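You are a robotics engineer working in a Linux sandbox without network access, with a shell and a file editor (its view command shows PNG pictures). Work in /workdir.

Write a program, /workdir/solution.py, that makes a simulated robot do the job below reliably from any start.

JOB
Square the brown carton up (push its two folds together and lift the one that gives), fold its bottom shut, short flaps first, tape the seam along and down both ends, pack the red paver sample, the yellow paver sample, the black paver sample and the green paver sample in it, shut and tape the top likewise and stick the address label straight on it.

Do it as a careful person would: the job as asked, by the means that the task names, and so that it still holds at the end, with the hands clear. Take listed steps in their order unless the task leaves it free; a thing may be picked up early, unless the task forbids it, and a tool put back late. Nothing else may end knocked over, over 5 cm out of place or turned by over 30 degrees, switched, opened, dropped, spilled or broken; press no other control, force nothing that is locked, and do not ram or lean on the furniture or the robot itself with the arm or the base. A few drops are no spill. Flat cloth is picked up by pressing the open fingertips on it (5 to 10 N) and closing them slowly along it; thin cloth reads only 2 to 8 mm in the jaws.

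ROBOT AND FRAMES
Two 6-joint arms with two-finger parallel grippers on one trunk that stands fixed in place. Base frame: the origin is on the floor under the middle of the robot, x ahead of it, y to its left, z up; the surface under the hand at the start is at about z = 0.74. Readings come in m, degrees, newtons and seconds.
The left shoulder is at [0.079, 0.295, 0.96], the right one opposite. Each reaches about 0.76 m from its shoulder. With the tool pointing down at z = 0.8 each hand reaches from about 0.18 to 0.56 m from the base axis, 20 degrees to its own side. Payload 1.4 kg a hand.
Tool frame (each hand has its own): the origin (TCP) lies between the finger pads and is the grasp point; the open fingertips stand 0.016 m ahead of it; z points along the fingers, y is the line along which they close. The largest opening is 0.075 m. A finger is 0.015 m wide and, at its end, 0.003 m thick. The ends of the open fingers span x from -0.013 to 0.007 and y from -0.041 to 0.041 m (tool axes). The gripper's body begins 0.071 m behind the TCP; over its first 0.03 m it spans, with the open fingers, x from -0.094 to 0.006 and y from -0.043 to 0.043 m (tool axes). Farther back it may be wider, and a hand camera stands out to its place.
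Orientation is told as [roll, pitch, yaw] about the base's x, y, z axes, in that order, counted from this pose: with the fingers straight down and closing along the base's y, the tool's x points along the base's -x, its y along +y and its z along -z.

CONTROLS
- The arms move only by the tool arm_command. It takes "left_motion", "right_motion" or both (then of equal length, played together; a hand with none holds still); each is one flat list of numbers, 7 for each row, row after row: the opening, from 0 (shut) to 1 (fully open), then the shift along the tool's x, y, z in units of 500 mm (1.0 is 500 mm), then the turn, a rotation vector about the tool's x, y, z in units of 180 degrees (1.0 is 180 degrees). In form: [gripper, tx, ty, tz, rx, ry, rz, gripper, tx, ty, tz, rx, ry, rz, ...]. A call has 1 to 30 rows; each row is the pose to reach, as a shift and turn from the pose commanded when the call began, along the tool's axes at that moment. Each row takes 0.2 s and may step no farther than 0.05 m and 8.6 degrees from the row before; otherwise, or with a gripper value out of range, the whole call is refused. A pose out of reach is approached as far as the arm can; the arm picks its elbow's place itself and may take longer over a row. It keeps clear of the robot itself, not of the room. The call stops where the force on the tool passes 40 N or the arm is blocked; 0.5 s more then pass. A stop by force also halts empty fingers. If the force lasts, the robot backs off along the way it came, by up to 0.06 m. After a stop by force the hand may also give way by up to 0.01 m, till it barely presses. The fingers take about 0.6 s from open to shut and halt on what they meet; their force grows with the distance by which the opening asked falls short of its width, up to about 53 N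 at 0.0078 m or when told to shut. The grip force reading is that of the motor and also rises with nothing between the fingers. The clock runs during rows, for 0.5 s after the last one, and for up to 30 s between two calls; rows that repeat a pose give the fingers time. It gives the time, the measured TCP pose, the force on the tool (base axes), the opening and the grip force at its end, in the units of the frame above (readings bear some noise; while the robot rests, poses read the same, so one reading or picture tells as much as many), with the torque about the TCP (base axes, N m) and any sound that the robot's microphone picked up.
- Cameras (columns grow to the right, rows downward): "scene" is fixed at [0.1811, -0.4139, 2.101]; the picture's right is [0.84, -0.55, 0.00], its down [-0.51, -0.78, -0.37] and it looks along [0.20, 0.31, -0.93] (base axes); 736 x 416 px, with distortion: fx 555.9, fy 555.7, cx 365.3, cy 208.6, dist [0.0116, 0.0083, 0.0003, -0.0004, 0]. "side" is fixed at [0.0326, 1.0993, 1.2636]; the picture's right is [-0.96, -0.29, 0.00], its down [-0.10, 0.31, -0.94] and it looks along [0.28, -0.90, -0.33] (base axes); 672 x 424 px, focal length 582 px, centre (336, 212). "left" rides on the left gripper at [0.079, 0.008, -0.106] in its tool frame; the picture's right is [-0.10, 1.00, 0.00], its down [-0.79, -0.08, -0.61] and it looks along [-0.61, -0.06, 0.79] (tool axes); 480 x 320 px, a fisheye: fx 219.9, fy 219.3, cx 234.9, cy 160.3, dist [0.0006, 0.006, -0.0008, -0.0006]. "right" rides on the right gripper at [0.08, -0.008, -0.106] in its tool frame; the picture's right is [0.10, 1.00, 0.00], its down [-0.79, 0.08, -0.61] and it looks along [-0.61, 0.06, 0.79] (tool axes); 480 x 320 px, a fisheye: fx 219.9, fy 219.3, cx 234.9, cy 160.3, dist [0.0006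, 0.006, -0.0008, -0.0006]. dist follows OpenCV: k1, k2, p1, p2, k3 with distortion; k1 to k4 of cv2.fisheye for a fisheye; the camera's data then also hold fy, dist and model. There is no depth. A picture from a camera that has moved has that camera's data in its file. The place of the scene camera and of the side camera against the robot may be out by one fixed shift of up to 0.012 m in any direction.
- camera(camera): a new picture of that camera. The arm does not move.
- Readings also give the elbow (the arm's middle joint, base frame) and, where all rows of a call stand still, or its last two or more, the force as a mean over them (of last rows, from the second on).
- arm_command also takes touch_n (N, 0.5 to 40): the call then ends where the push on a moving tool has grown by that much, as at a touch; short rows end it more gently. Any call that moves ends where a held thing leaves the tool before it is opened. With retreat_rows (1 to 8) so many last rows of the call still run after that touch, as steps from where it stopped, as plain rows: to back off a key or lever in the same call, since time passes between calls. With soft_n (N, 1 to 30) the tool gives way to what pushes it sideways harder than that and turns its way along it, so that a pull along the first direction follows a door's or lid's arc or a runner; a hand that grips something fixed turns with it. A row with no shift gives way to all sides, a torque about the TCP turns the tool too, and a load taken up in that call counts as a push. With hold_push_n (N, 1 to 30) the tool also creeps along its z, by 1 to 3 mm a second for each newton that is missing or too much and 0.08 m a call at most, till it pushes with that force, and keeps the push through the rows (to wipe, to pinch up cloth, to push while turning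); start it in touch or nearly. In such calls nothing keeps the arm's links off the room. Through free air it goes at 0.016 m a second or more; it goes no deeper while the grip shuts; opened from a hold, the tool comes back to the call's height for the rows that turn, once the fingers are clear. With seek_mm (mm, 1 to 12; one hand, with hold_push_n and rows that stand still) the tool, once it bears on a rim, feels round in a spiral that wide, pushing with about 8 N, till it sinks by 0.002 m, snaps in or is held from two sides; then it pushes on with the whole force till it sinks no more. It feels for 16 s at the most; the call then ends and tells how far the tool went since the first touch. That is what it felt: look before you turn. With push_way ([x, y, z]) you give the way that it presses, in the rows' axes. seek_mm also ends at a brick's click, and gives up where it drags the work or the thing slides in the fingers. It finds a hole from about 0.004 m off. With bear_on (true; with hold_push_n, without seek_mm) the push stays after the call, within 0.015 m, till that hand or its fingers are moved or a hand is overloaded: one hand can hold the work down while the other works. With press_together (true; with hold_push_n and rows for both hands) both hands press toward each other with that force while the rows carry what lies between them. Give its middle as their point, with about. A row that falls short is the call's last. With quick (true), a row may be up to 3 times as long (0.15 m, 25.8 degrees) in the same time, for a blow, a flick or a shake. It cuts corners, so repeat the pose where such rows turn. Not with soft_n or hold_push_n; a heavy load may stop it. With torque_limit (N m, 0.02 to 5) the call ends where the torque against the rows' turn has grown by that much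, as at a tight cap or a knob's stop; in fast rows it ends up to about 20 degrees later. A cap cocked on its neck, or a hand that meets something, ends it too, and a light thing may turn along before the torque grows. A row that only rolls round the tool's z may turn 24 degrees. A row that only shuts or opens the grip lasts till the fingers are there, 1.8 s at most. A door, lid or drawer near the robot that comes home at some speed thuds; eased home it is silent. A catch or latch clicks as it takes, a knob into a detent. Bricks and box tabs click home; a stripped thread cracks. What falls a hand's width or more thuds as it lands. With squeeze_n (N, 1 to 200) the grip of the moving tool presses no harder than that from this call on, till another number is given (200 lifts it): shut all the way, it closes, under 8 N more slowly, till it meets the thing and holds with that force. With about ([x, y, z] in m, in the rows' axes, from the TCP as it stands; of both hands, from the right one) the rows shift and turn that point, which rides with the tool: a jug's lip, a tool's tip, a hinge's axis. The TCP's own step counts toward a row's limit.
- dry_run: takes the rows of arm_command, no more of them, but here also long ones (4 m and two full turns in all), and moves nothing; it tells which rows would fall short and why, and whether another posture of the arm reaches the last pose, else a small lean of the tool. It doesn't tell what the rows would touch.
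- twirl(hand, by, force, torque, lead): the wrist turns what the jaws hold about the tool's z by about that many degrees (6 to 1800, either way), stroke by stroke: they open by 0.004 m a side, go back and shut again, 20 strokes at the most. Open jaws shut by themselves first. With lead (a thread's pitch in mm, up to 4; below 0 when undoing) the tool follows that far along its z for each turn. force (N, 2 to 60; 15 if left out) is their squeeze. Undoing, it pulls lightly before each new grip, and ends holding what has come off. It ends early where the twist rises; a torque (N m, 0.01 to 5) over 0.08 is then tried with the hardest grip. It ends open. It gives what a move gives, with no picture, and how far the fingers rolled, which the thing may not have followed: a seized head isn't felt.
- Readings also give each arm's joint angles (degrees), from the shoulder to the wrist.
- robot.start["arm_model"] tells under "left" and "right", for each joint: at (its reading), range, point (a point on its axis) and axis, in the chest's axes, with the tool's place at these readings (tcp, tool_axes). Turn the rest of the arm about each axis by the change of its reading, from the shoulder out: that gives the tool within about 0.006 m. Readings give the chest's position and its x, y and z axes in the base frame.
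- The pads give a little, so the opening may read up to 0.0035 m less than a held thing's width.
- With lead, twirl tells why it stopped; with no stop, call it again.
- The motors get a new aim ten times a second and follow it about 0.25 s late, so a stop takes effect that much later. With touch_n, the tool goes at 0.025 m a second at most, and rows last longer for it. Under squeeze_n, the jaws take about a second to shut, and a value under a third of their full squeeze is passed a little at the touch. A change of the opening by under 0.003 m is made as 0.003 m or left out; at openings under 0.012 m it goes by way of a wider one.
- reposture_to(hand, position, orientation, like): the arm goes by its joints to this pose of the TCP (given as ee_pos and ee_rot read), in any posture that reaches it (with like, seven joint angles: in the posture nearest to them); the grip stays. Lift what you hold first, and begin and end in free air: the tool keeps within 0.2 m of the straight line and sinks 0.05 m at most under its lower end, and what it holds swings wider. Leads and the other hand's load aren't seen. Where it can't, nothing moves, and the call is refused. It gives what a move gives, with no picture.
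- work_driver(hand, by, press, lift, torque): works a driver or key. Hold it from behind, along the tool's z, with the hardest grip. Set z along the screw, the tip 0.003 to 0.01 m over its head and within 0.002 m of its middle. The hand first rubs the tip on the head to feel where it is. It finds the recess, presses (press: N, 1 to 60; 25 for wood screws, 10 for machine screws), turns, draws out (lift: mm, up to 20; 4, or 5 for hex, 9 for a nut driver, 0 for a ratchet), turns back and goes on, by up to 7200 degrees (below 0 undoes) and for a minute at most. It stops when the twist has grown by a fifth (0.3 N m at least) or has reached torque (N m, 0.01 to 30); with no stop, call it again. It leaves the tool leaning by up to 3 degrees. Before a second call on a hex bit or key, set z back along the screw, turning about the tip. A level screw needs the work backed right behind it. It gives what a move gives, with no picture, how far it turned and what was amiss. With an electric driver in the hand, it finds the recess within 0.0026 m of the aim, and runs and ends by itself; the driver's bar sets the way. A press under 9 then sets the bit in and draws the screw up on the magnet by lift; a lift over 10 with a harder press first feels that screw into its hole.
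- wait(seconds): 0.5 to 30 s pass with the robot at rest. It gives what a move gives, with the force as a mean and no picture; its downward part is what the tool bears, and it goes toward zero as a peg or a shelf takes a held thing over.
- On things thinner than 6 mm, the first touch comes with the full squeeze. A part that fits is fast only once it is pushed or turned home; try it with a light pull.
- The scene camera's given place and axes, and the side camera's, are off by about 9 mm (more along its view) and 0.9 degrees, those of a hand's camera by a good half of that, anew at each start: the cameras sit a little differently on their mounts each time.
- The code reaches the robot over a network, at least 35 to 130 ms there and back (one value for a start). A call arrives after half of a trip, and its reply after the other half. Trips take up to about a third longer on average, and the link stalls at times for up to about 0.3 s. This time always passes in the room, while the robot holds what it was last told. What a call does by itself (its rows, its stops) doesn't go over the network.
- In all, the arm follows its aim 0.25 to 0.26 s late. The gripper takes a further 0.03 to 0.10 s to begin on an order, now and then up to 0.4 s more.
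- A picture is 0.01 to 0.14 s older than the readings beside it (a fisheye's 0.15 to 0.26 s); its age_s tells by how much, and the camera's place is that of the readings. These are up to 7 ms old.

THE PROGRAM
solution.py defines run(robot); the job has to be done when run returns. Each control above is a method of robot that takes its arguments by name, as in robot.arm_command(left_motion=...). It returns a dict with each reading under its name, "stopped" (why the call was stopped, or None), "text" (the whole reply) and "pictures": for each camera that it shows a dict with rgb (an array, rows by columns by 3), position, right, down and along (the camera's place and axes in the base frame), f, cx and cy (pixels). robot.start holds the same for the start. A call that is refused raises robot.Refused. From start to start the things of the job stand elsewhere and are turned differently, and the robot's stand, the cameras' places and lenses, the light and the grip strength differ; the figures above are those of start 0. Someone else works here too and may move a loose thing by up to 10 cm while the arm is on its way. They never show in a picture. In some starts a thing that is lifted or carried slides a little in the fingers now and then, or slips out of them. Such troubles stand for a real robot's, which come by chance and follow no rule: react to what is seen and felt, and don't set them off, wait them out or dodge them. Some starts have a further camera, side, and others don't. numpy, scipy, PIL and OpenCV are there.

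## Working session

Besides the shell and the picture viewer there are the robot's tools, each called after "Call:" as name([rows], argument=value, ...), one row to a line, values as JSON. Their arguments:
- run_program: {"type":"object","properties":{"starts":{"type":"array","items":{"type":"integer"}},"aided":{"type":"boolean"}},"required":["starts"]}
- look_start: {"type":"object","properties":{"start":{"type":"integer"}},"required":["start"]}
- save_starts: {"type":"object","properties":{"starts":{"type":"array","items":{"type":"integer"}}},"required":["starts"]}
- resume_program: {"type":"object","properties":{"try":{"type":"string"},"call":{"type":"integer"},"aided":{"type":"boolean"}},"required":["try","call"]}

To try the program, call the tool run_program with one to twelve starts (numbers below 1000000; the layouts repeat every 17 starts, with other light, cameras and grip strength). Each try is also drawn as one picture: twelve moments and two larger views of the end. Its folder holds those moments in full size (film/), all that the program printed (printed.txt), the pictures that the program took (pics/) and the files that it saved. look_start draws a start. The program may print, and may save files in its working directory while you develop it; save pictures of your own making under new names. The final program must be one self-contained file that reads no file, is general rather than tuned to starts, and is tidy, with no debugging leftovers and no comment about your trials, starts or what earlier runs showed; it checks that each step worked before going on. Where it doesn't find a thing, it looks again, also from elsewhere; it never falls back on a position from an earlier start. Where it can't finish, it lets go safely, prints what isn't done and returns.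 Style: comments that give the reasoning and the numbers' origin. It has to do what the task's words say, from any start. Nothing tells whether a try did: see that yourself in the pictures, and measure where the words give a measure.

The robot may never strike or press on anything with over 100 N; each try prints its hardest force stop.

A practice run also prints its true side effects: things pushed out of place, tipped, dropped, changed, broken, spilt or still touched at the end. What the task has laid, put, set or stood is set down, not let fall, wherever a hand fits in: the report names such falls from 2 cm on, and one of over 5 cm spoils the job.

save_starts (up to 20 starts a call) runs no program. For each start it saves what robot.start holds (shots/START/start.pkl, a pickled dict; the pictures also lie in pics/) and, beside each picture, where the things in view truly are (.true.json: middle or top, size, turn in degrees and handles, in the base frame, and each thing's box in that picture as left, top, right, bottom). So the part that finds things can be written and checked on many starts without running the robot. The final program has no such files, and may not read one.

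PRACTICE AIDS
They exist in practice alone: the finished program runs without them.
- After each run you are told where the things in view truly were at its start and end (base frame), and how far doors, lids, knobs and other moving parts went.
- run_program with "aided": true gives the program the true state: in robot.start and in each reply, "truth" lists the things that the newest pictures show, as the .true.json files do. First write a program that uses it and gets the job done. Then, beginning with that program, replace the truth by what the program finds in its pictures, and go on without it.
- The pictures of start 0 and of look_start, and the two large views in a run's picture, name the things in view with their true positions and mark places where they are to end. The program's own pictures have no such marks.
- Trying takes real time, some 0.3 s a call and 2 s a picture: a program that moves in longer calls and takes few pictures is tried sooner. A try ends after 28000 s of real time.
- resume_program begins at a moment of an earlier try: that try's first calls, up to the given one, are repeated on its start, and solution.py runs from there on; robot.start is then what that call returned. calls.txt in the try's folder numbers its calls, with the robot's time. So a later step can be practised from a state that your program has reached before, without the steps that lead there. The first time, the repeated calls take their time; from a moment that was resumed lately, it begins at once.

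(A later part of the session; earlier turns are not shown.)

```bash
cd /workdir; cat dev/core.py dev/shape.py dev/dbg.py solution.py
```

```text
from reg import *

PARK = vec(-75, 5, 90, 70, 90, 0)
SURVEY = {'left': [[-45, 12, 124, 49, 53, 52], [1, 39, 83, 58, 50, 63], [9, -11, 144, 18, 77, 111], [38, 5, 118, 35, 115, 50], [27, 22, 91, 52, 109, 26], [19, 42, 51, 81, 119, 41], [26, 12, 130, -9, 110, -83], [13, 34, 70, 73, 65, -105], [4, 44, 67, 78, 55, -88]],
          'right': [[-47, 17, 116, 41, 49, 42], [0, 7, 128, 36, 51, 86], [36, 19, 78, 82, 117, 49], [24, 25, 73, 62, 104, 33], [12, 33, 63, 71, 59, -37], [41, 0, 136, 21, 124, -109], [20, 0, 141, -2, 95, -107], [0, 35, 70, 71, 60, -112], [-20, 34, 81, 80, 75, -102]]}
FLEX = vec(0, 0.05, 0.05, 0.27, 0.1, 0.1)
PLAY = vec(0.16, 0.07, 0.07, 0.07, 0.07, 0.07)
DRAG = vec(0.35, 0.7, 0.8, 1.4, 1.2, 1.3)
STIFF = vec(80, 80, 80, 10, 10, 10)
MARKS = np.array([[3.5, -40.1, 15.1], [3.5, 40.1, 15.1], [3.3, -62.3, -70.8], [4.0, 63.4, -63.2]]) / 1000


class Failed(Exception):
    pass


def weight_torque(kin, q, masses):
    T, P, A = kin.frames(q)
    tau = np.zeros(6)
    for j, m, c in masses(T, P):
        d = c - P[:j + 1]
        tau[:j + 1] += 9.81 * m * (A[:j + 1, 1] * d[:, 0] - A[:j + 1, 0] * d[:, 1])
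    return tau


def link_masses(T, P):
    return ((1, 1.2, (P[1] + P[2]) / 2), (2, 0.9, (P[2] + P[3]) / 2), (3, 0.45, (P[3] + P[4]) / 2),
            (4, 0.4, P[4]), (5, 0.7, T @ vec(-0.044, 0, -0.09)))


def pushing(T, force, point):
    T = Pose(T.p, T.R)
    T.bears = (-np.asarray(force, float), point)
    return T


def steps(a, b, v=0.2, w=35):
    d, ang = a.gap(b)
    fa, fb = getattr(a, 'bears', None), getattr(b, 'bears', None)
    point = (fb or fa or (0, 0 * Z))[1]
    fa, fb = (f[0] if f else 0 * Z for f in (fa, fb))
    n = int(max(d / (v * 0.2), ang / (w * 0.2), np.linalg.norm(fb - fa) / 3)) + 1
    return [pushing(a.toward(b, t), -fa - t * (fb - fa), point) for t in np.arange(1, n + 1) / n]


def through(start, poses, v=0.2, w=35):
    out = []
    for T in poses:
        out += steps(out[-1] if out else start, T, v, w)
    return out


class Arm:
    def __init__(self, side, reading):
        self.side, self.kin = side, Kinematics(side)
        self.offset, self.base, self.mount = np.zeros(6), Pose(), None
        self.opening = 1.0
        self.load = (0.0, vec(0, 0, 0))
        self.bias, self.lead = np.zeros(6), np.zeros(6)
        self.read(reading)
        self.cmd = self.motor
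        self.goal = self.at

    def read(self, r):
        s = self.side
        if s + '_ee_pos' in r:
            self.motor = Pose(r[s + '_ee_pos'], rpy_to_R(r[s + '_ee_rot']))
            q = self.kin.inverse(self.motor)
            rough = np.array(r[s + '_joint angles'])[[0, 1, 3, 4, 5, 6]]
            self.q = rough if q is None or np.abs(q - rough).max() > 0.3 else (q + rough) / 2
            self.force, self.torque = np.array(r[s + '_ft_force']), np.array(r[s + '_ft_torque'])
            self.width, self.squeeze = r[s + '_grip_width'], r[s + '_grasp_force']

    def load_torque(self, q, push=None):
        T, P, A = self.kin.frames(q)
        tau = np.zeros(6)
        for force, point in ((-9.81 * self.load[0] * Z, self.load[1]), push or (0 * Z, 0 * Z)):
            tau += (np.cross(T @ point - P, force) * A).sum(1)
        return tau

    def bend(self, q):
        return self.offset + FLEX * (weight_torque(self.kin, q, link_masses) + self.load_torque(q))

    def pose_of(self, q):
        return self.base @ self.kin.forward(q + self.bend(q))

    @property
    def at(self):
        return self.pose_of(self.q)

    def joints_for(self, T):
        q = self.kin.inverse(self.base.inv() @ T)
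        return None if q is None else q - self.bend(q)

    def margin(self, T):
        q = self.kin.inverse(self.base.inv() @ T)
        if q is None:
            return -99.0
        q = q - self.offset
        return min((q - self.kin.LOW).min(), (self.kin.HIGH - q).min(), q[2] - 22)

    def line(self, *poses, v=0.2, w=35):
        return through(self.goal, poses, v, w)

    def swing(self, T, v=0.2, w=35, start=None):
        q0, q1 = self.joints_for(start or self.goal), self.joints_for(T)
        if q1 is None:
            raise Failed('the %s hand cannot reach %s' % (self.side, T))
        P = [self.pose_of(q0 + (q1 - q0) * t) for t in np.linspace(0, 1, 9)]
        d, ang = np.max([a.gap(b) for a, b in zip(P, P[1:])], 0) * 8
        n = int(max(d / (v * 0.2), ang / (w * 0.2))) + 1
        return [self.pose_of(q0 + (q1 - q0) * (i + 1) / n) for i in range(n)]

    def motor_rows(self, path, rest):
        """Poses to command so that the hand truly follows the path."""
        last = self.joints_for(self.goal)
        rows = []
        for T in path + [path[-1]] * rest:
            q = self.joints_for(T)
            if q is None:
                raise Failed('the %s hand cannot reach %s' % (self.side, T))
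            if last is not None:
                self.lead = np.clip(self.lead + 3 * (q - last), -DRAG, DRAG)
            if rest and len(rows) == len(path) + rest - 1:
                self.lead = np.zeros(6)
            last = q
            q = q + self.lead + self.bias - np.degrees(self.load_torque(q, getattr(T, 'bears', None)) / STIFF)
            q = np.clip(q, np.maximum(self.kin.LOW + 0.3, [-999, -999, 17, -999, -999, -999]), self.kin.HIGH - 0.3)
            rows.append(self.kin.forward(q))
        return rows


class Rig:
    def __init__(self, robot):
        self.robot = robot
        self.left, self.right = Arm('left', robot.start), Arm('right', robot.start)
        self.arms = (self.left, self.right)
        self.scene_pose = None

    def call(self, name, **kw):
        r = getattr(self.robot, name)(**kw)
        for a in self.arms:
            a.read(r)
        return r

    def move(self, paths, rest=2, **kw):
        n = max(len(p) for p in paths.values())
        rows = {a: a.motor_rows(list(p) + [p[-1]] * (n - len(p)), rest) for a, p in paths.items()}
        # split any row that steps farther than the controller allows
        fine = {a: [] for a in rows}
        for i in range(n + rest):
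            before = {a: fine[a][-1] if fine[a] else a.cmd for a in rows}
            d, ang = np.max([before[a].gap(rows[a][i]) for a in rows], 0)
            k = int(max(d / 0.048, ang / 8.3)) + 1
            for a in rows:
                fine[a] += [before[a].toward(rows[a][i], (j + 1) / k) for j in range(k)]
        total = len(next(iter(fine.values())))
        size = -(-total // -(-total // 30))
        for i in range(0, total, size):
            motion = {}
            for a, p in fine.items():
                D = [a.cmd.inv() @ T for T in p[i:i + size]]
                motion[a.side + '_motion'] = [float(x) for T in D for x in (a.opening, *(T.p / 0.5), *(rotvec(T.R) / np.pi))]
            r = self.call('arm_command', **motion, **kw)
            if r['stopped']:
                for a in fine:
                    a.cmd, a.goal, a.lead = a.motor, a.at, np.zeros(6)
                return r['stopped']
            for a, p in fine.items():
                a.cmd = p[i:i + size][-1]
        for a, p in paths.items():
            a.goal = p[-1]

    def go(self, arm, *poses, v=0.2, w=35, **kw):
        return self.move({arm: arm.line(*poses, v=v, w=w)}, **kw)

    def jump(self, arm, T, **kw):
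        return self.move({arm: arm.swing(T)}, **kw)

    def grip(self, arm, opening, rows=3, **kw):
        arm.opening = opening
        return self.move({arm: [arm.goal] * rows}, rest=0, **kw)

    def trim(self, *arms, tol=0.0015, tries=2):
        """Take out what friction and load left between the goal and the hand (free air only)."""
        for _ in range(tries):
            off = [a for a in arms if a.at.gap(a.goal)[0] > tol or a.at.gap(a.goal)[1] > 1.0]
            if not off:
                return
            for a in off:
                e = a.joints_for(a.goal) - a.q
                a.lead = np.clip(4 * e, -DRAG, DRAG)
                a.bias += e - np.clip(e, -DRAG, DRAG)
            self.move({a: [a.goal] * 2 for a in off})

    def resync(self, arm):
        T = arm.kin.forward(arm.joints_for(arm.goal) - np.degrees(arm.load_torque(arm.q) / STIFF))
        self.call('reposture_to', hand=arm.side, position=[float(x) for x in T.p], orientation=[float(x) for x in R_to_rpy(T.R)])
        arm.cmd, arm.bias, arm.lead = T, np.zeros(6), np.zeros(6)

    def look(self, camera):
        p = Picture(self.call('camera', camera=camera)['pictures'][camera])
        for a in self.arms:
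            if a.side == camera:
                p.q, p.lag = a.q, np.tanh((a.q - a.kin.inverse(a.cmd)) / 0.3)
                if a.mount is None:
                    a.mount = a.motor.inv() @ p.pose
                p.pose = a.pose_of(a.q + PLAY * p.lag) @ a.mount
        if camera == 'scene' and self.scene_pose:
            p.pose = self.scene_pose
        return p

    def park(self, *arms):
        self.move({a: a.swing(a.pose_of(PARK)) for a in arms or self.arms})


def finger_marks(pictures):
    """Pixels of the two fingertips and the fingers' two outer corners; the hand stays put in its own pictures."""
    g = np.percentile(np.array([p.rgb.max(-1) for p in pictures], np.float32), 85, axis=0)
    g = cv2.resize(g.astype(np.float32), None, fx=4, fy=4, interpolation=cv2.INTER_CUBIC)
    dark, light = np.median(g[1080:1200, 760:1160]), np.median(g[200:400, 500:1400])
    n, lab = cv2.connectedComponents((g < 0.55 * dark + 0.45 * light).astype(np.uint8))
    hand = lab == np.bincount(lab[1080:1200, 760:1160].ravel(), minlength=n)[1:].argmax() + 1
    v, u = np.nonzero(hand[:1100])
    marks = []
    for side, dv, du in ((-1, 1, 0), (1, 1, 0), (-1, 0, 1), (1, 0, 1)):
        half = (u - 940) * side > 0
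        s = (-dv * v + du * side * u)[half]
        top = s > s.max() - 4
        marks.append((u[half][top].mean(), v[half][top].mean()))
    return (np.array(marks) + 0.5) / 4 - 0.5


def level_hit(T, rays, z=TABLE):
    d = rays @ T.R.T
    return (T.p + d * ((z - T.p[2]) / d[:, 2])[:, None])[:, :2]


def calibrate(rig, scene, shots):
    """Fit the scene camera's pose and each arm's joint zeros, base and camera mount to the pictures."""
    grid = Grid()
    ref = texture(scene, grid)[0]
    given = scene.pose
    mounts = {a: a.mount for a in rig.arms}
    marks = {a: shots[a][0].local_rays(finger_marks(shots[a])) for a in rig.arms}
    spread = np.r_[[0.009] * 3, [0.012] * 3, np.tile(np.r_[0.008, 0.015, 0.015, [0.04] * 3, [0.006] * 3, [0.008] * 3, 0.012, 0.012, 0.006, 0.004, 0.006], 2)]

    def apply(z):
        x = z * spread
        for a, y in zip(rig.arms, (x[6:23], x[23:])):
            a.offset, a.mount = np.degrees(y[:6]), nudged(mounts[a], y[6:12])
            a.base = Pose().turned(X, np.degrees(y[15]), a.kin.base).turned(Y, np.degrees(y[16]) - 0.5, a.kin.base).shifted(y[12:15])
        return nudged(given, x[:6])

    def camera_pose(a, p):
        return a.pose_of(p.q + PLAY * p.lag) @ a.mount

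    def misses(z):
        S = apply(z)
        return [level_hit(camera_pose(a, p), rays) - level_hit(S, seen) for a, p, rays, seen in pairs]

    def residual(z):
        out = [m.ravel() / 0.006 for m in misses(z)]
        for a in rig.arms:
            d = a.mount.inv() @ (MARKS if a is rig.right else MARKS[[1, 0, 3, 2]] * [1, -1, 1])
            out.append((d / np.linalg.norm(d, axis=1)[:, None] - marks[a]).ravel() / 0.002)
        return np.concatenate(out + [z])

    z = np.zeros(len(spread))
    for final in (False, True):
        scene.pose = apply(z)
        ref = texture(scene, grid)[0]
        pairs = []
        for a in rig.arms:
            for p in shots[a]:
                found = locate(p, ref, grid, camera_pose(a, p), final)
                if found and len(found[1]) >= 20:
                    pick = np.random.default_rng(0).permutation(len(found[1]))[:60]
                    pairs.append((a, p, p.local_rays(found[1][pick]), scene.local_rays(scene.project(found[2][pick]))))
        for _ in range(3):
            z = least_squares(residual, z, max_nfev=4, loss='soft_l1', f_scale=2.0).x
            rms = np.array([np.sqrt((m ** 2).mean()) for m in misses(z)])
            if rms.max() < 0.003:
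                break
            pairs.pop(rms.argmax())
    rig.scene_pose = scene.pose = apply(z)
    for a in rig.arms:
        a.goal = a.pose_of(a.kin.inverse(a.cmd))
        for p in shots[a]:
            p.pose = camera_pose(a, p)
    return [sum(p[0] is a for p in pairs) for a in rig.arms], rms


def survey(rig):
    rig.park()
    for a in rig.arms:
        rig.resync(a)
    scene = rig.look('scene')
    shots = {a: [] for a in rig.arms}
    for i in range(9):
        rig.move({a: a.swing(a.pose_of(vec(*SURVEY[a.side][i]))) for a in rig.arms})
        for a in rig.arms:
            shots[a].append(rig.look(a.side))
    rig.park()
    return scene, shots, calibrate(rig, scene, shots)
from core import *


def hand_balls(width):
    """The hand as balls (x, y, z, radius) in its tool frame."""
    h = width / 2
    finger = [(-0.003, 0.002, 0.012, 0.004), (-0.004, 0.003, -0.005, 0.006), (-0.002, 0.007, -0.03, 0.007), (-0.025, 0.007, -0.03, 0.007),
              (-0.004, 0.013, -0.06, 0.011), (-0.04, 0.012, -0.055, 0.011), (-0.08, 0.013, -0.07, 0.011)]
    balls = [(x, s * (h + y), z, r) for x, y, z, r in finger for s in (-1, 1)]
    balls += [(x, y, -0.086, 0.015) for x in (-0.009, -0.044, -0.079) for y in (-0.03, 0, 0.03)]
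    balls += [(-0.044, 0, -0.125, 0.033), (-0.044, 0, -0.166, 0.042), (0.083, 0, -0.112, 0.02), (0.05, 0, -0.115, 0.01), (0.02, 0, -0.115, 0.012)]
    return np.array(balls)


def placed(T, balls):
    return np.c_[T @ balls[:, :3], balls[:, 3]]


def arm_balls(kin, T, width):
    q = kin.inverse(T)
    if q is None:
        return placed(T, hand_balls(width))
    P = kin.frames(q)[1]
    links = [(*(a + t * (b - a)), 0.042) for a, b in ((P[1], P[2]), (P[2], P[3])) for t in np.linspace(0.15, 1, 6)]
    return np.r_[placed(T, hand_balls(width)), links]


GUN_BALLS = np.array([(0, 0, z, 0.013) for z in (-0.014, 0.014)] + [(-0.105 + 0.03 * np.cos(a), 0.06 + 0.03 * np.sin(a), 0, 0.03) for a in np.arange(8) * np.pi / 4]
                     + [(x, 0.033, 0, 0.018) for x in np.linspace(-0.28, -0.17, 5)] + [(-0.04, 0.018, z, 0.018) for z in (-0.012, 0.012)])


def between(a, b):
    return (np.linalg.norm(a[:, None, :3] - b[:, :3], axis=-1) - a[:, None, 3] - b[:, 3]).min()


def from_block(balls, T, half):
    d = np.abs(T.inv() @ balls[:, :3]) - half
    return np.linalg.norm(np.maximum(d, 0), axis=1) + np.minimum(d.max(1), 0) - balls[:, 3]


def aim(azimuth, dip, roll=0.0):
    """Tool axes with the fingers pointing toward azimuth, dip degrees below the level; at roll 0 they close level and the camera is below."""
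    return rot(Z, azimuth) @ rot(Y, dip - 90) @ DOWN @ rot(Z, roll)


TIP = vec(-0.003, 0, 0.014)


def tip_at(p, R):
    return Pose(np.asarray(p) - R @ TIP, R)
"""Development helpers: logging, picture saving, checkpoints."""
import pickle, time, os, traceback
import cv2, numpy as np
np.set_printoptions(precision=3, suppress=True, linewidth=200)
S = dict(n=0, t=0.0, truth=None, t0=time.time(), npic=0, tag='')
def say(*a):
    with open('log.txt', 'a') as f: print(f"[{S['n']}|{S['t']:.0f}]", *a, file=f)
class Spy:
    def __init__(self, robot):
        self._r = robot; self.start = robot.start; self.Refused = robot.Refused; S['truth'] = robot.start.get('truth')
    def __getattr__(self, name):
        def f(**kw):
            r = getattr(self._r, name)(**kw); S['n'] += 1
            S['t'] = r.get('time_s', S['t']); S['truth'] = r.get('truth', S['truth']); S['last'] = r
            odd = [f'{k}: {v}' for k, v in r.items() if k not in ('text', 'truth', 'pictures', 'time_s', 'taken') and v and not any(w in k for w in ('mean force', 'stops so far', 'stopped in', '_ee_', '_ft_', '_grip_w', '_grasp_f', 'joint', 'elbow', 'chest'))]
            if odd: say('ODD', name, odd)
            with open('trace.txt', 'a') as g: print(S['n'], name, {k: v for k, v in kw.items() if 'motion' not in k}, r['text'].replace('\n', '; '), file=g)
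            for c, p in r.get('pictures', {}).items():
                n = f"p{S['n']:03d}_{S['tag']}_{c}"
                cv2.imwrite(n + '.png', p['rgb'][..., ::-1])
                pickle.dump(({k: v for k, v in p.items() if k != 'rgb'}, S['truth']), open(n + '.pk', 'wb'))
            return r
        return f
def snap(rig, tag, *cams):
    S['tag'] = tag
    out = [rig.look(c) for c in cams or ('scene', 'side')]
    S['tag'] = ''
    return out
def thing(name):
    t = [t for t in S['truth'] or [] if t['name'] == name]
    return t[0] if t else None
def angles():
    return ' '.join(f"{''.join(w[0] for w in t['name'].split()[2:])if 'back b' not in t['name'] else 'Kbf'}={t['now']:.0f}".replace('btf', 'Ktf') for t in sorted(S['truth'] or [], key=lambda t: t['name'][-8:]) if 'now' in t)
def carton():
    t = thing('brown carton'); i = thing('brown carton inside')
    return f"carton {t and (t['centre'], t['yaw'], t['tilt'])} in {i and (i.get('top', i.get('centre')), i['yaw'])} | {angles()}"
def state(a):
    return f"{a.side[0]} at{a.at} err{((a.at.p - a.goal.p) * 1000).round(1)} {a.at.gap(a.goal)[1]:.1f}d F{a.force.round(0)} w{a.width * 1000:.1f}"
def checkpoint(name, obj):
    rig = obj if hasattr(obj, 'robot') else obj.rig
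    r, rig.robot = rig.robot, None
    pickle.dump((S['n'], obj), open(f'ck_{name}.pkl', 'wb')); rig.robot = r
    say('checkpoint', name, 'call', S['n'], 'real', round(time.time() - S['t0']))
def restore(run, name, robot):
    S['n'], obj = pickle.load(open(f'/workdir/runs/{run}/ck_{name}.pkl', 'rb'))
    rig = obj if hasattr(obj, 'robot') else obj.rig
    rig.robot = robot; S['obj'] = obj
    return obj
def guarded(f):
    def run(robot):
        try: f(Spy(robot))
        except Exception:
            say(traceback.format_exc()[-900:]); print(traceback.format_exc()[-200:])
            if 'obj' in S: checkpoint('crash', S['obj'])
        say('end real', round(time.time() - S['t0']))
    return run
def cam_pose(arm, eye, target, free=lambda T: True):
    """A reachable hand pose whose camera sits at eye and sees target in the upper middle of its picture."""
    from kin import Pose, unit, rot, X, Z
    best = None
    z = unit(np.asarray(target) - eye)
    x0 = unit(np.cross(z, Z + 0.01 * X))
    for a in range(0, 360, 10):
        x = rot(z, a) @ x0
        for tilt in (10, 20):
            C = Pose(eye, np.column_stack([x, np.cross(z, x), z])).turned(x, -tilt)
            T = C @ arm.mount.inv()
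            if arm.margin(T) > 2 and free(T):
                s = min(arm.margin(T), 10) - abs(arm.joints_for(T)[5]) * 0.02
                if best is None or s > best[0]: best = s, T

def torques(a):
    """Joint deflection (deg) and joint torque from the reported wrench."""
    q = a.kin.inverse(a.cmd)
    return (a.q - q), a.kin.jacobian(a.q).T @ np.r_[a.force, a.torque]

def wall():
    t = [t['now'] if 'back wall' not in t['name'] else 180 - t['now'] for t in S['truth'] if 'wall' in t['name'] and 'now' in t]
    c = thing('brown carton')
    return t and round(t[0], 1), c and (c['centre'], c['yaw'], c['tilt'])
def truth_blocks(T=None):
    from kin import Pose, rot, Z
    return [(t['name'], Pose(t['centre'], rot(Z, t['yaw'])), np.array(t['size']) / 2) for t in T or S['truth'] if 'size' in t and 'centre' in t and 'carton' not in t['name']]
def clear(arm, T, blocks):
    from shape import arm_balls, from_block
    b = arm_balls(arm.kin, T, arm.opening * 0.075)
    return min((round(float(from_block(b, P, h).min()), 3), n) for n, P, h in blocks), int(arm.margin(T))
import sys
sys.path.insert(0, '/workdir/dev')
from shape import *
from dbg import *
@guarded
def run(robot):
    rig = restore('015_start9', 'slid', robot); L, R = rig.arms
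    F = Pose((0.414, -0.094, 0.74), rot(Z, -76))
    RL = Pose(R=aim(0, 52, -90)); RR = Pose(R=aim(90, 68, 0))
    L.opening = R.opening = 0
    l = lambda s, h, f=0: pushing(F @ tip_at(vec(-0.11 + s, 0, h), RL.R), F.R @ vec(f, 0, -(2 + 0.1 * f if f else 0)), TIP)
    r = lambda s, h, f=0: pushing(F @ tip_at(vec(0.26 + s, 0, h), RR.R), F.R @ vec(-f, 0, 0), TIP)
    tip = lambda a: (F.inv() @ (a.at @ TIP) * 1000).round(1)
    say(L.margin(l(-0.02, 0.1)), R.margin(r(0.02, 0.06)))
    rig.move({L: L.swing(l(-0.025, 0.1)), R: R.swing(r(0.025, 0.06))})
    rig.move({L: L.line(l(-0.025, 0.002), v=0.1), R: R.line(r(0.025, 0.003), v=0.1)}); say(state(L), state(R))
    rig.move({L: L.line(l(-0.004, 0.002), l(-0.004, 0.002, 3), v=0.04), R: R.line(r(0.005, 0.003), r(0.005, 0.003, 3), v=0.04)}); say(tip(L), tip(R))
    F0, F1 = F, Pose((0.41, -0.09, 0.74), rot(Z, -85)); pl, pr = [], []
    for F in steps(F0, F1, 0.05, 8):
        pl.append(l(-0.004, 0.003, 3)); pr.append(r(0.005, 0.004, 3))
    rig.move({L: pl, R: pr}); say(tip(L), tip(R))
    for f, up in ((8, 0.018), (24, 0.018)):
        rig.move({L: L.line(l(-0.004, 0.002, f), v=0.04), R: R.line(r(0.005, up, f), v=0.04)})
        say(f, up, tip(L), tip(R), L.force, R.force)
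    snap(rig, 'pop', 'right'); say(wall())
    arc = lambda th, f: r(0.005 - 0.15 * (1 - np.cos(np.radians(th))), 0.15 * np.sin(np.radians(th)) - 0.002, f)
    for th, f in ((15, 12), (30, 5), (50, 3), (70, 2), (90, 2)):
        rig.move({L: L.line(l(-0.004, 0.002, f), v=0.04), R: R.line(arc(th - 10, f + 2), arc(th, f), v=0.06)})
        snap(rig, 'arc', 'right'); say(th, f, tip(L), tip(R), (R.at.p - R.goal.p).round(4), L.force, R.force, wall())
    rig.go(R, arc(70, 0), arc(50, 0), arc(35, 0), arc(35, 0).shifted(0, -0.03, 0.03), v=0.08)
    snap(rig, 'free', 'right', 'side', 'scene'); say(wall())
    checkpoint('pop', rig)
    th0 = wall()[0] if wall()[0] else 46
    R.opening = 0.8; RV = rot(Y, 18) @ aim(90, 68, 0)
    def vee(th, f=0, out=0.0, up=0.0):
        t = np.radians(th); corner = vec(0.11 + 0.15 * np.cos(t) + 0.003 + out, 0, 0.008 + 0.15 * np.sin(t) + up)
        a = vec(-0.003, 0.031, 0.015); a = a if (RV @ a)[0] < 0 else a * [1, -1, 1]
        return pushing(F @ Pose(corner - vec(0.06, 0, 0) - RV @ a, RV), F.R @ vec(-1.5 if f else 0, 0, -f), TIP)
    rig.go(R, R.goal.shifted(0, 0, 0.06)); rig.go(R, vee(th0, 0, 0.02, 0.05), vee(th0, 0, 0.02, 0.004), vee(th0, 0, 0, 0.004), v=0.08)
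    rig.go(R, *[vee(t, 0, 0, 0.002) for t in np.linspace(th0, 88, 6)], vee(92, 6), v=0.06); snap(rig, 'vee', 'side', 'right'); say(state(R), wall())
    rig.go(L, l(-0.03, 0.004), l(-0.12, 0.15))
    for th in (105, 120, 135):
        rig.go(R, vee(th - 7, 4), vee(th, 3), v=0.05); snap(rig, 'over', 'right'); say(th, state(R), wall())
    snap(rig, 'over', 'side')
    rig.go(R, vee(120, 1), vee(105, 1), vee(90, 0, 0, 0.003), vee(85, 0, 0.02, 0.04), v=0.06)
    snap(rig, 'free', 'right', 'side'); say(wall()); rig.park(); snap(rig, 'free', 'scene'); say(carton())
    checkpoint('sq', rig)
```

```bash
cd /workdir; cat dev/kin.py dev/cam.py dev/reg.py dev/mont.py; ls runs/016_start9; cat start0/pics/000_scene.true.json 2>/dev/null | head -50
```

```text
import numpy as np
from scipy.spatial.transform import Rotation as Rot

X, Y, Z = np.eye(3)
DOWN = np.diag([-1.0, 1.0, -1.0])   # tool axes at roll = pitch = yaw = 0


def vec(*a):
    return np.array(a, float)


def unit(v):
    return np.asarray(v, float) / np.linalg.norm(v)


def rot(axis, deg):
    x, y, z = unit(axis)
    K = np.array([[0, -z, y], [z, 0, -x], [-y, x, 0]])
    a = np.radians(deg)
    return np.eye(3) + np.sin(a) * K + (1 - np.cos(a)) * K @ K


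def rotvec(R):
    return Rot.from_matrix(R).as_rotvec()


def from_rotvec(w):
    return Rot.from_rotvec(w).as_matrix()


def rpy_to_R(rpy):
    return Rot.from_euler('xyz', rpy, degrees=True).as_matrix() @ DOWN


def R_to_rpy(R):
    return Rot.from_matrix(R @ DOWN).as_euler('xyz', degrees=True)


def wrap(deg, period=360.0):
    return (deg + period / 2) % period - period / 2


class Pose:
    def __init__(self, p=(0, 0, 0), R=np.eye(3)):
        self.p, self.R = np.array(p, float), np.array(R, float)

    def __matmul__(self, o):
        if isinstance(o, Pose):
            return Pose(self.p + self.R @ o.p, self.R @ o.R)
        return np.asarray(o, float) @ self.R.T + self.p

    def inv(self):
        return Pose(-self.R.T @ self.p, self.R.T)

    def shifted(self, *d):
        return Pose(self.p + np.ravel(d), self.R)

    def along(self, *d):
        return Pose(self.p + self.R @ np.ravel(d), self.R)

    def turned(self, axis, deg, about=None):
        R = rot(axis, deg)
        c = self.p if about is None else np.asarray(about, float)
        return Pose(c + R @ (self.p - c), R @ self.R)

    def toward(self, o, t):
        return Pose(self.p + t * (o.p - self.p), from_rotvec(t * rotvec(o.R @ self.R.T)) @ self.R)

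    def gap(self, o):
        return np.linalg.norm(o.p - self.p), np.degrees(np.linalg.norm(rotvec(o.R @ self.R.T)))

    def __repr__(self):
        return '(%.4f %.4f %.4f | %.1f %.1f %.1f)' % (*self.p, *R_to_rpy(self.R))


class Kinematics:
    """Closed-form model of one arm; the lengths are those of robot.start['arm_model']."""
    SHOULDER, UPPER, FORE, FORE_UP, WRIST, HAND, HAND_X = 0.02, 0.264, 0.245, 0.06, 0.074, 0.1663, 0.044
    LOW = vec(-148, -88, 2, -88, 2, -118)
    HIGH = vec(173, 118, 175, 88, 178, 118)

    def __init__(self, side):
        self.s = -1.0 if side == 'left' else 1.0    # the left arm's readings are mirrored
        self.base = vec(0.06, -0.3 * self.s, 0.96)

    def frames(self, q):
        """Tool pose, and a point and the axis of every joint."""
        s = self.s
        R1 = rot(Z, s * q[0])
        R2 = R1 @ rot(Y, q[1])
        R3 = R2 @ rot(Y, q[2] - 90)
        R4 = R3 @ rot(Y, q[3])
        R5 = R4 @ rot(Z, -s * (q[4] - 90))
        R6 = R5 @ rot(X, s * q[5]) @ rot(Y, 90)
        p2 = self.base + R1[:, 0] * self.SHOULDER
        p3 = p2 + R2[:, 2] * self.UPPER
        p4 = p3 + R3 @ vec(self.FORE, 0, self.FORE_UP)
        p5 = p4 + R4[:, 0] * self.WRIST
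        tool = Pose(p5 + R6 @ vec(self.HAND_X, 0, self.HAND), R6)
        return tool, np.array([self.base, p2, p3, p4, p5, p5]), np.array([s * Z, R1[:, 1], R1[:, 1], R1[:, 1], -s * R4[:, 2], s * R5[:, 0]])

    def forward(self, q):
        return self.frames(q)[0]

    def jacobian(self, q):
        tool, points, axes = self.frames(q)
        return np.vstack([np.cross(axes, tool.p - points).T, axes.T])

    def inverse(self, T):
        """Joint angles (elbow up), or None where the wrist is out of reach; limits are not applied."""
        s = self.s
        w = T @ vec(-self.HAND_X, 0, -self.HAND) - self.base
        a1 = np.degrees(np.arctan2(w[1], w[0]))
        R1 = rot(Z, a1)
        z = R1.T @ T.R[:, 2]
        a5 = np.degrees(np.arcsin(np.clip(z[1], -1, 1)))
        pitch = np.degrees(np.arctan2(-z[2], z[0]))
        pitch = wrap(pitch - 45) + 45
        R5 = R1 @ rot(Y, pitch) @ rot(Z, a5)
        y = R5.T @ T.R[:, 1]
        a6 = np.degrees(np.arctan2(y[2], y[1]))
        r = np.hypot(w[0], w[1]) - self.SHOULDER - self.WRIST * np.cos(np.radians(pitch))
        h = w[2] + self.WRIST * np.sin(np.radians(pitch))
        fore = np.hypot(self.FORE, self.FORE_UP)
        d = np.hypot(r, h)
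        c = (d * d - self.UPPER ** 2 - fore ** 2) / (2 * self.UPPER * fore)
        if abs(c) > 1:
            return None
        bend = np.arccos(c)
        q2 = np.degrees(np.arctan2(r, h) - np.arctan2(fore * np.sin(bend), self.UPPER + fore * c))
        q3 = np.degrees(bend + np.arctan2(self.FORE_UP, self.FORE))
        return vec(s * a1, q2, q3, pitch + 90 - q2 - q3, 90 - s * a5, s * a6)

    def margin(self, T):
        """Degrees to the nearest joint limit or to the stretched elbow (below 0: out of reach)."""
        q = self.inverse(T)
        if q is None:
            return -99.0
        return min((q - self.LOW).min(), (self.HIGH - q).min(), q[2] - 22)
import cv2
from kin import *

TABLE = 0.74


class Picture:
    """A picture with its lens and its pose (x right, y down, z along the view)."""

    def __init__(self, d):
        self.rgb = np.asarray(d['rgb'])
        self.f = vec(d['f'], d.get('fy', d['f']))
        self.c = vec(d['cx'], d['cy'])
        self.fisheye = d.get('model') == 'fisheye'
        self.dist = np.asarray(d.get('dist', np.zeros(5)), float)
        axes = Rot.from_matrix(np.column_stack([d['right'], d['down'], d['along']])).as_matrix()
        self.pose = Pose(d['position'], axes)
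        self.size = self.rgb.shape[1::-1]

    def lens(self, P):
        """Pixels of points given in the camera's own frame."""
        x, y, z = P[..., 0], P[..., 1], P[..., 2]
        k = self.dist
        if self.fisheye:
            r = np.hypot(x, y) + 1e-12
            a = np.arctan2(r, z)
            a2 = a * a
            s = a * (1 + a2 * (k[0] + a2 * (k[1] + a2 * (k[2] + a2 * k[3])))) / r
            u, v = x * s, y * s
        else:
            z = np.maximum(z, 1e-3)
            x, y = x / z, y / z
            r2 = np.minimum(x * x + y * y, 1.5)
            s = 1 + r2 * (k[0] + r2 * (k[1] + r2 * k[4]))
            u = x * s + 2 * k[2] * x * y + k[3] * (r2 + 2 * x * x)
            v = y * s + k[2] * (r2 + 2 * y * y) + 2 * k[3] * x * y
        return np.stack([u, v], -1) * self.f + self.c

    def project(self, P, pose=None):
        pose = pose or self.pose
        return self.lens((np.asarray(P, float) - pose.p) @ pose.R)

    def local_rays(self, uv):
        uv = np.asarray(uv, float)
        want = (uv - self.c) / self.f
        n = want.copy()
        for _ in range(5):
            if self.fisheye:
                a = np.linalg.norm(n, axis=-1, keepdims=True) + 1e-12
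                d = np.concatenate([n * np.sin(a) / a, np.cos(a)], -1)
            else:
                d = np.concatenate([n, np.ones_like(n[..., :1])], -1)
            n = n + want - (self.lens(d) - self.c) / self.f
        return d / np.linalg.norm(d, axis=-1, keepdims=True)

    def on_level(self, uv, z, pose=None):
        pose = pose or self.pose
        d = self.local_rays(uv) @ pose.R.T
        return pose.p + d * ((z - pose.p[2]) / d[..., 2])[..., None]

    def sample(self, image, P, pose=None):
        uv = self.project(P, pose).astype(np.float32)
        return cv2.remap(image, uv[..., 0], uv[..., 1], cv2.INTER_LINEAR)


class Grid:
    """A map of the table: rows run along base x, columns along base y."""

    def __init__(self, step=0.002, x=(0.15, 0.90), y=(-0.80, 0.55)):
        self.step, self.origin = step, vec(x[0], y[0])
        self.xy = np.stack(np.meshgrid(np.arange(*x, step), np.arange(*y, step), indexing='ij'), -1)

    def points(self, z):
        return np.concatenate([self.xy, np.full(self.xy.shape[:2] + (1,), z)], -1)

    def world(self, rc, z):
        xy = self.origin + np.asarray(rc, float) * self.step
        return np.concatenate([xy, np.full(xy.shape[:-1] + (1,), z)], -1)

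    def cell(self, P):
        return (np.asarray(P)[..., :2] - self.origin) / self.step
from cam import *
from scipy.optimize import least_squares


def blur(a, s):
    return cv2.GaussianBlur(a, (0, 0), s)


def disc(r):
    return cv2.getStructuringElement(cv2.MORPH_ELLIPSE, (2 * r + 1, 2 * r + 1))


def erode(m, r):
    return cv2.erode(m.astype(np.uint8), disc(r)) > 0


def dilate(m, r):
    return cv2.dilate(m.astype(np.uint8), disc(r)) > 0


def log_colour(rgb):
    """Log brightness, green against magenta, and red against blue: a colour cast only shifts them."""
    L = np.log(rgb.astype(np.float32) + 6)
    return np.stack([L.mean(-1), L[..., 1] - (L[..., 0] + L[..., 2]) / 2, L[..., 0] - L[..., 2]], -1)


def table_mask(C):
    """Where a map shows the bare table: its green paint and the grey patches worn into it."""
    S = blur(C, 1.0)
    green = (S[..., 1] > 0.11) & (S[..., 0] > 3.9) & (np.abs(S[..., 2]) < 0.45)
    if green.sum() < 300:
        return green
    L, g, rb = np.median(S[green], 0)
    near = blur(green.astype(np.float32), 12) > 0.08
    ok = (np.abs(S[..., 0] - L) < 0.33) & (S[..., 1] > g - 0.27) & (S[..., 1] < g + 0.12) & (np.abs(S[..., 2] - rb - 0.04) < 0.17)
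    ok = cv2.morphologyEx((ok & near).astype(np.uint8), cv2.MORPH_CLOSE, disc(2))
    return erode(ok, 3)


def texture(picture, grid, pose=None):
    pose = pose or picture.pose
    P = grid.points(TABLE)
    C = log_colour(picture.sample(picture.rgb, P, pose))
    mask = table_mask(C)
    rise = pose.p[2] - TABLE
    if picture.fisheye:
        mask &= np.linalg.norm(P[..., :2] - pose.p[:2], axis=-1) < 1.6 * rise
    w = mask.astype(np.float32)
    F = []
    for k, fine, coarse in ((0, 0.9, 4.0), (1, 1.3, 7.0)):
        d = blur(C[..., k] * w, fine) / (blur(w, fine) + 1e-6) - blur(C[..., k] * w, coarse) / (blur(w, coarse) + 1e-6)
        s = d[mask].std() if mask.any() else 1.0
        F.append(np.clip(d / s, -3, 3) * w)
    return np.stack(F, -1), mask


def match_patches(F, mask, ref, half, reach, stride):
    """Cells of F and the cells of ref that look like them."""
    out = []
    n = half + reach
    ref = cv2.copyMakeBorder(ref, n, n, n, n, cv2.BORDER_CONSTANT)
    for r in range(half, F.shape[0] - half, stride):
        for c in range(half, F.shape[1] - half, stride):
            m = mask[r - half:r + half + 1, c - half:c + half + 1]
            if m.mean() < 0.5:
                continue
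            t = F[r - half:r + half + 1, c - half:c + half + 1]
            s = cv2.matchTemplate(ref[r:r + 2 * n + 1, c:c + 2 * n + 1], t, cv2.TM_CCORR)
            e = cv2.matchTemplate((ref[r:r + 2 * n + 1, c:c + 2 * n + 1] ** 2).sum(-1), m.astype(np.float32), cv2.TM_CCORR)
            s = s / np.sqrt((t * t).sum() * np.maximum(e, m.sum() * 0.8))
            i, j = np.unravel_index(s.argmax(), s.shape)
            if s[i, j] < 0.3 or not (0 < i < 2 * reach and 0 < j < 2 * reach):
                continue
            di = (s[i + 1, j] - s[i - 1, j]) / (4 * s[i, j] - 2 * s[i + 1, j] - 2 * s[i - 1, j])
            dj = (s[i, j + 1] - s[i, j - 1]) / (4 * s[i, j] - 2 * s[i, j + 1] - 2 * s[i, j - 1])
            mr, mc = np.argwhere(m).mean(0) - half
            out.append((r + mr, c + mc, r + mr + i + di - reach, c + mc + j + dj - reach, s[i, j]))
    return np.array(out).reshape(-1, 5)


def nudged(pose, x):
    return Pose(pose.p + x[:3], from_rotvec(x[3:6]) @ pose.R)


def locate(picture, ref, grid, guess=None, near=False):
    """True pose of a hand camera over the table map ref, and the pairs (pixel, table point) behind it."""
    guess = guess or picture.pose
    pose = guess
    for half, reach, stride, tol in ((12, 6, 12, 0.003), (12, 3, 10, 0.0018)) if near else ((16, 28, 14, 0.008), (12, 8, 12, 0.003)):
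        F, mask = texture(picture, grid, pose)
        m = match_patches(F, mask, ref, half, reach, stride)
        if len(m) < 8:
            return None
        uv = picture.project(grid.world(m[:, :2], TABLE), pose)
        P = grid.world(m[:, 2:4], TABLE)
        keep = np.ones(len(m), bool)
        if reach > 10:
            _, inl = cv2.estimateAffinePartial2D(m[:, :2].copy(), m[:, 2:4].copy(), ransacReprojThreshold=tol / grid.step)
            keep = inl.ravel() > 0
        rays = picture.local_rays(uv)

        def miss(x):
            T = nudged(guess, x)
            d = rays @ T.R.T
            return (T.p + d * ((TABLE - T.p[2]) / d[:, 2])[:, None] - P)[:, :2]
        x = np.r_[pose.p - guess.p, rotvec(pose.R @ guess.R.T)]
        x = least_squares(lambda x: np.r_[miss(x)[keep].ravel() / tol * 2, x[:3] / 0.03, x[3:] / 0.12], x, loss='cauchy', x_scale=0.01).x
        pose = nudged(guess, x)
        err = np.linalg.norm(miss(x), axis=1)
        keep = err < tol
    return pose, uv[keep], P[keep], len(m), np.median(err)
#!/usr/bin/env python3
"""mont.py out cols scale files... (file may be name:x0,y0,x1,y1)"""
import sys, cv2, numpy as np, os
out, cols, sc = sys.argv[1], int(sys.argv[2]), float(sys.argv[3])
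ims = []
for f in sys.argv[4:]:
    n, _, c = f.partition(':')
    a = cv2.imread(n)
    if c:
        x0, y0, x1, y1 = map(int, c.split(',')); a = a[y0:y1, x0:x1]
    a = cv2.resize(a, None, fx=sc, fy=sc, interpolation=cv2.INTER_CUBIC if sc > 1 else cv2.INTER_AREA)
    cv2.putText(a, os.path.basename(n)[:-4], (3, 13), cv2.FONT_HERSHEY_SIMPLEX, 0.45, (0, 255, 255), 1, cv2.LINE_AA)
    ims.append(a)
H = max(i.shape[0] for i in ims); W = max(i.shape[1] for i in ims)
rows = -(-len(ims) // cols)
m = np.zeros((H * rows, W * cols, 3), np.uint8)
for j, i in enumerate(ims):
    m[(j // cols) * H:(j // cols) * H + i.shape[0], (j % cols) * W:(j % cols) * W + i.shape[1]] = i
cv2.imwrite(out, m)
calls.txt
ck_pop.pkl
ck_sq.pkl
film
film.png
log.txt
p056_pop_right.pk
p056_pop_right.png
p058_arc_right.pk
p058_arc_right.png
p060_arc_right.pk
p060_arc_right.png
p062_arc_right.pk
p062_arc_right.png
p064_arc_right.pk
p064_arc_right.png
p066_arc_right.pk
p066_arc_right.png
p068_free_right.pk
p068_free_right.png
p069_free_side.pk
p069_free_side.png
p070_free_scene.pk
p070_free_scene.png
p074_vee_side.pk
p074_vee_side.png
p075_vee_right.pk
p075_vee_right.png
p078_over_right.pk
p078_over_right.png
p080_over_right.pk
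p080_over_right.png
p082_over_right.pk
p082_over_right.png
p083_over_side.pk
p083_over_side.png
p085_free_right.pk
p085_free_right.png
p086_free_side.pk
p086_free_side.png
p088_free_scene.pk
p088_free_scene.png
pics
printed.txt
solution.py
trace.txt
```

View /workdir/start0/pics/000_side.png

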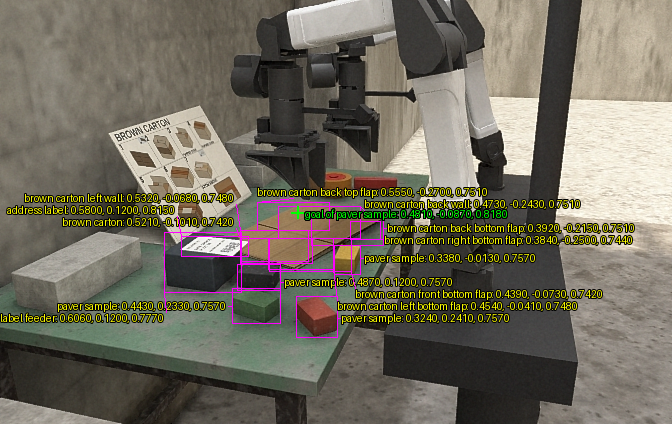

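View /workdir/v/a.png

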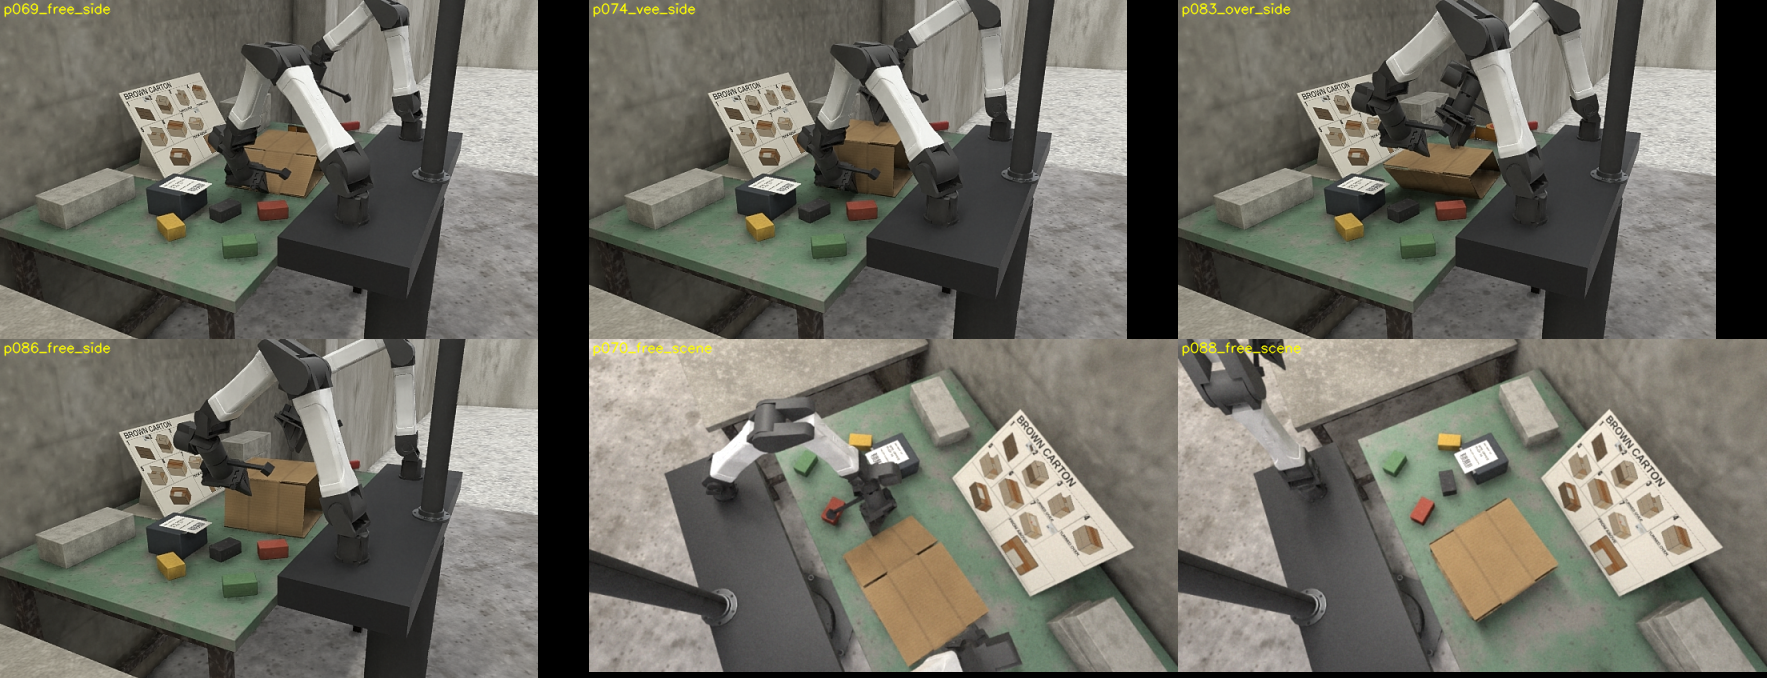

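```bash
cd /workdir/dev; cat an_lay.py; cat an_tape.py; cat ../runs/016_start9/log.txt | tail -8
```

```text
import sys; sys.path.insert(0,'/workdir/dev')
from kin import *
import json, glob, pickle, cv2
def things(s):
    out=[]
    def add(L):
        for t in L:
            if 'size' in t and 'centre' in t and not any(o['name']==t['name'] and np.linalg.norm(np.subtract(o['centre'],t['centre']))<0.02 for o in out): out.append(t)
    for f in glob.glob(f'/workdir/shots/{s}/pics/*.true.json'):
        t=json.load(open(f)); add(t if isinstance(t,list) else t['things'])
    for f in glob.glob(f'/workdir/runs/00[45]_start{s}/log.pkl'):
        for e in pickle.load(open(f,'rb')): add(e['truth'])
    return out
if __name__=='__main__':
  tiles=[]
  for s in range(17):
    im=np.full((260,440,3),255,np.uint8)
    px=lambda p:(int((0.5-p[1])*340),int((0.9-p[0])*340))
    for x in np.arange(0.2,0.9,0.1): cv2.line(im,px((x,1)),px((x,-1)),(225,225,225))
    for y in np.arange(-0.7,0.5,0.1): cv2.line(im,px((0,y)),px((1,y)),(225,225,225) if abs(y)>0.01 else (150,150,150))
    cv2.line(im,px((0.4,1)),px((0.4,-1)),(150,150,150))
    for t in things(s):
        R=rot(Z,t['yaw']); c=np.array(t['centre']); sz=np.array(t['size'])
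        if t['name']=='brown carton': c=c+R[:,0]*0.075; sz=vec(0.37,0.248,0)
        P=[px(c+R@(sz*[a,b,0]/2)) for a,b in ((1,1),(1,-1),(-1,-1),(-1,1))]
        col={'brown carton':(0,120,200),'paver sample':(0,0,255),'label feeder':(0,0,0),'address label':(255,0,0),'red tape gun':(0,160,0)}.get(t['name'],(128,128,128))
        cv2.polylines(im,[np.array(P)],True,col)
        if t['name']=='brown carton': cv2.line(im,P[2],P[3],col,3)
        if col==(128,128,128): cv2.putText(im,t['name'][:8],px(c),0,0.3,col)
    cv2.putText(im,str(s),(5,20),0,0.6,(0,0,0)); cv2.rectangle(im,(0,0),(439,259),(0,0,0)); tiles.append(im)
  tiles+= [tiles[0]*0]*3
  cv2.imwrite('/workdir/v/a.png',np.vstack([np.hstack(tiles[i:i+4]) for i in range(0,20,4)]))
import sys; sys.path.insert(0,'/workdir/dev')
from kin import *
K=Kinematics('right')
def grip(kind,beta):
    R=DOWN if kind=='A' else rot(Z,180)@DOWN
    x=(-0.2 if beta>=15 else -0.21) if kind=='A' else -0.178
    return Pose((x,0.033,-0.004), rot(Y,-beta)@R)
def path(c,th,top):
    u=rot(Z,th)@X; R0=np.column_stack([-Z,-u,np.cross(-Z,-u)]); ax=np.cross(Z,u)
    for s,h,lean in ((-0.15,-0.05,8),(-0.122,-0.05,8),(-0.122,0.012,8),(0,0.03,15),(0.122,0.012,25),(0.122,-0.07,50),(0.122,-0.07,25),(0.16,-0.07,20)):
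        yield Pose(vec(*c,top+h)+u*s, rot(ax,lean)@R0)
if __name__=='__main__':
  for kind,beta in (('A',0),('A',20),('A',35),('B',0),('B',20),('B',-20)):
    print(kind,beta,'th 140..200')
    for xc in (0.36,0.40,0.44,0.48):
        print(xc,' | '.join(' '.join('%3d'%min(K.margin(G@grip(kind,beta)) for top in (0.911,0.836) for G in path((xc,yc),th,top)) for th in (140,155,170,185,200)) for yc in (0,-0.06,-0.12,-0.18)))
[75|123] r at(0.4071 -0.1753 0.9017 | 18.3 -20.5 -2.4) err[-1.6 -3.7  1.3] 1.1d F[ 2. -2.  7.] w61.1 (90.5, ([0.411, -0.085, 0.743], -85.0, 1))
[78|128] 105 r at(0.4038 -0.1367 0.8951 | 19.7 -20.6 -2.3) err[-2.   1.5 -0.4] 0.5d F[ 1. -0.  2.] w60.5 (106.7, ([0.411, -0.083, 0.742], -85.0, 0))
[80|130] 120 r at(0.4004 -0.1026 0.8775 | 19.1 -20.4 -2.2) err[-2.2 -0.4 -3. ] 0.6d F[ 1. -0.  2.] w60.5 (123.1, ([0.41, -0.083, 0.742], -85.0, 0))
[82|132] 135 r at(0.4003 -0.0732 0.8592 | 19.0 -21.4 -2.5) err[ 0.4 -2.   2.5] 0.7d F[-2. -4.  5.] w60.5 (135.0, ([0.413, -0.074, 0.742], -84.0, 0))
[86|137] (81.7, ([0.413, -0.074, 0.742], -84.0, 0))
[88|141] carton ([0.413, -0.074, 0.742], -84.0, 0) in None | 
[88|141] checkpoint sq call 88 real 120
[88|141] end real 120
```

```bash
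cd /workdir/dev; python an_lay.py
```

```text
(no output)
```

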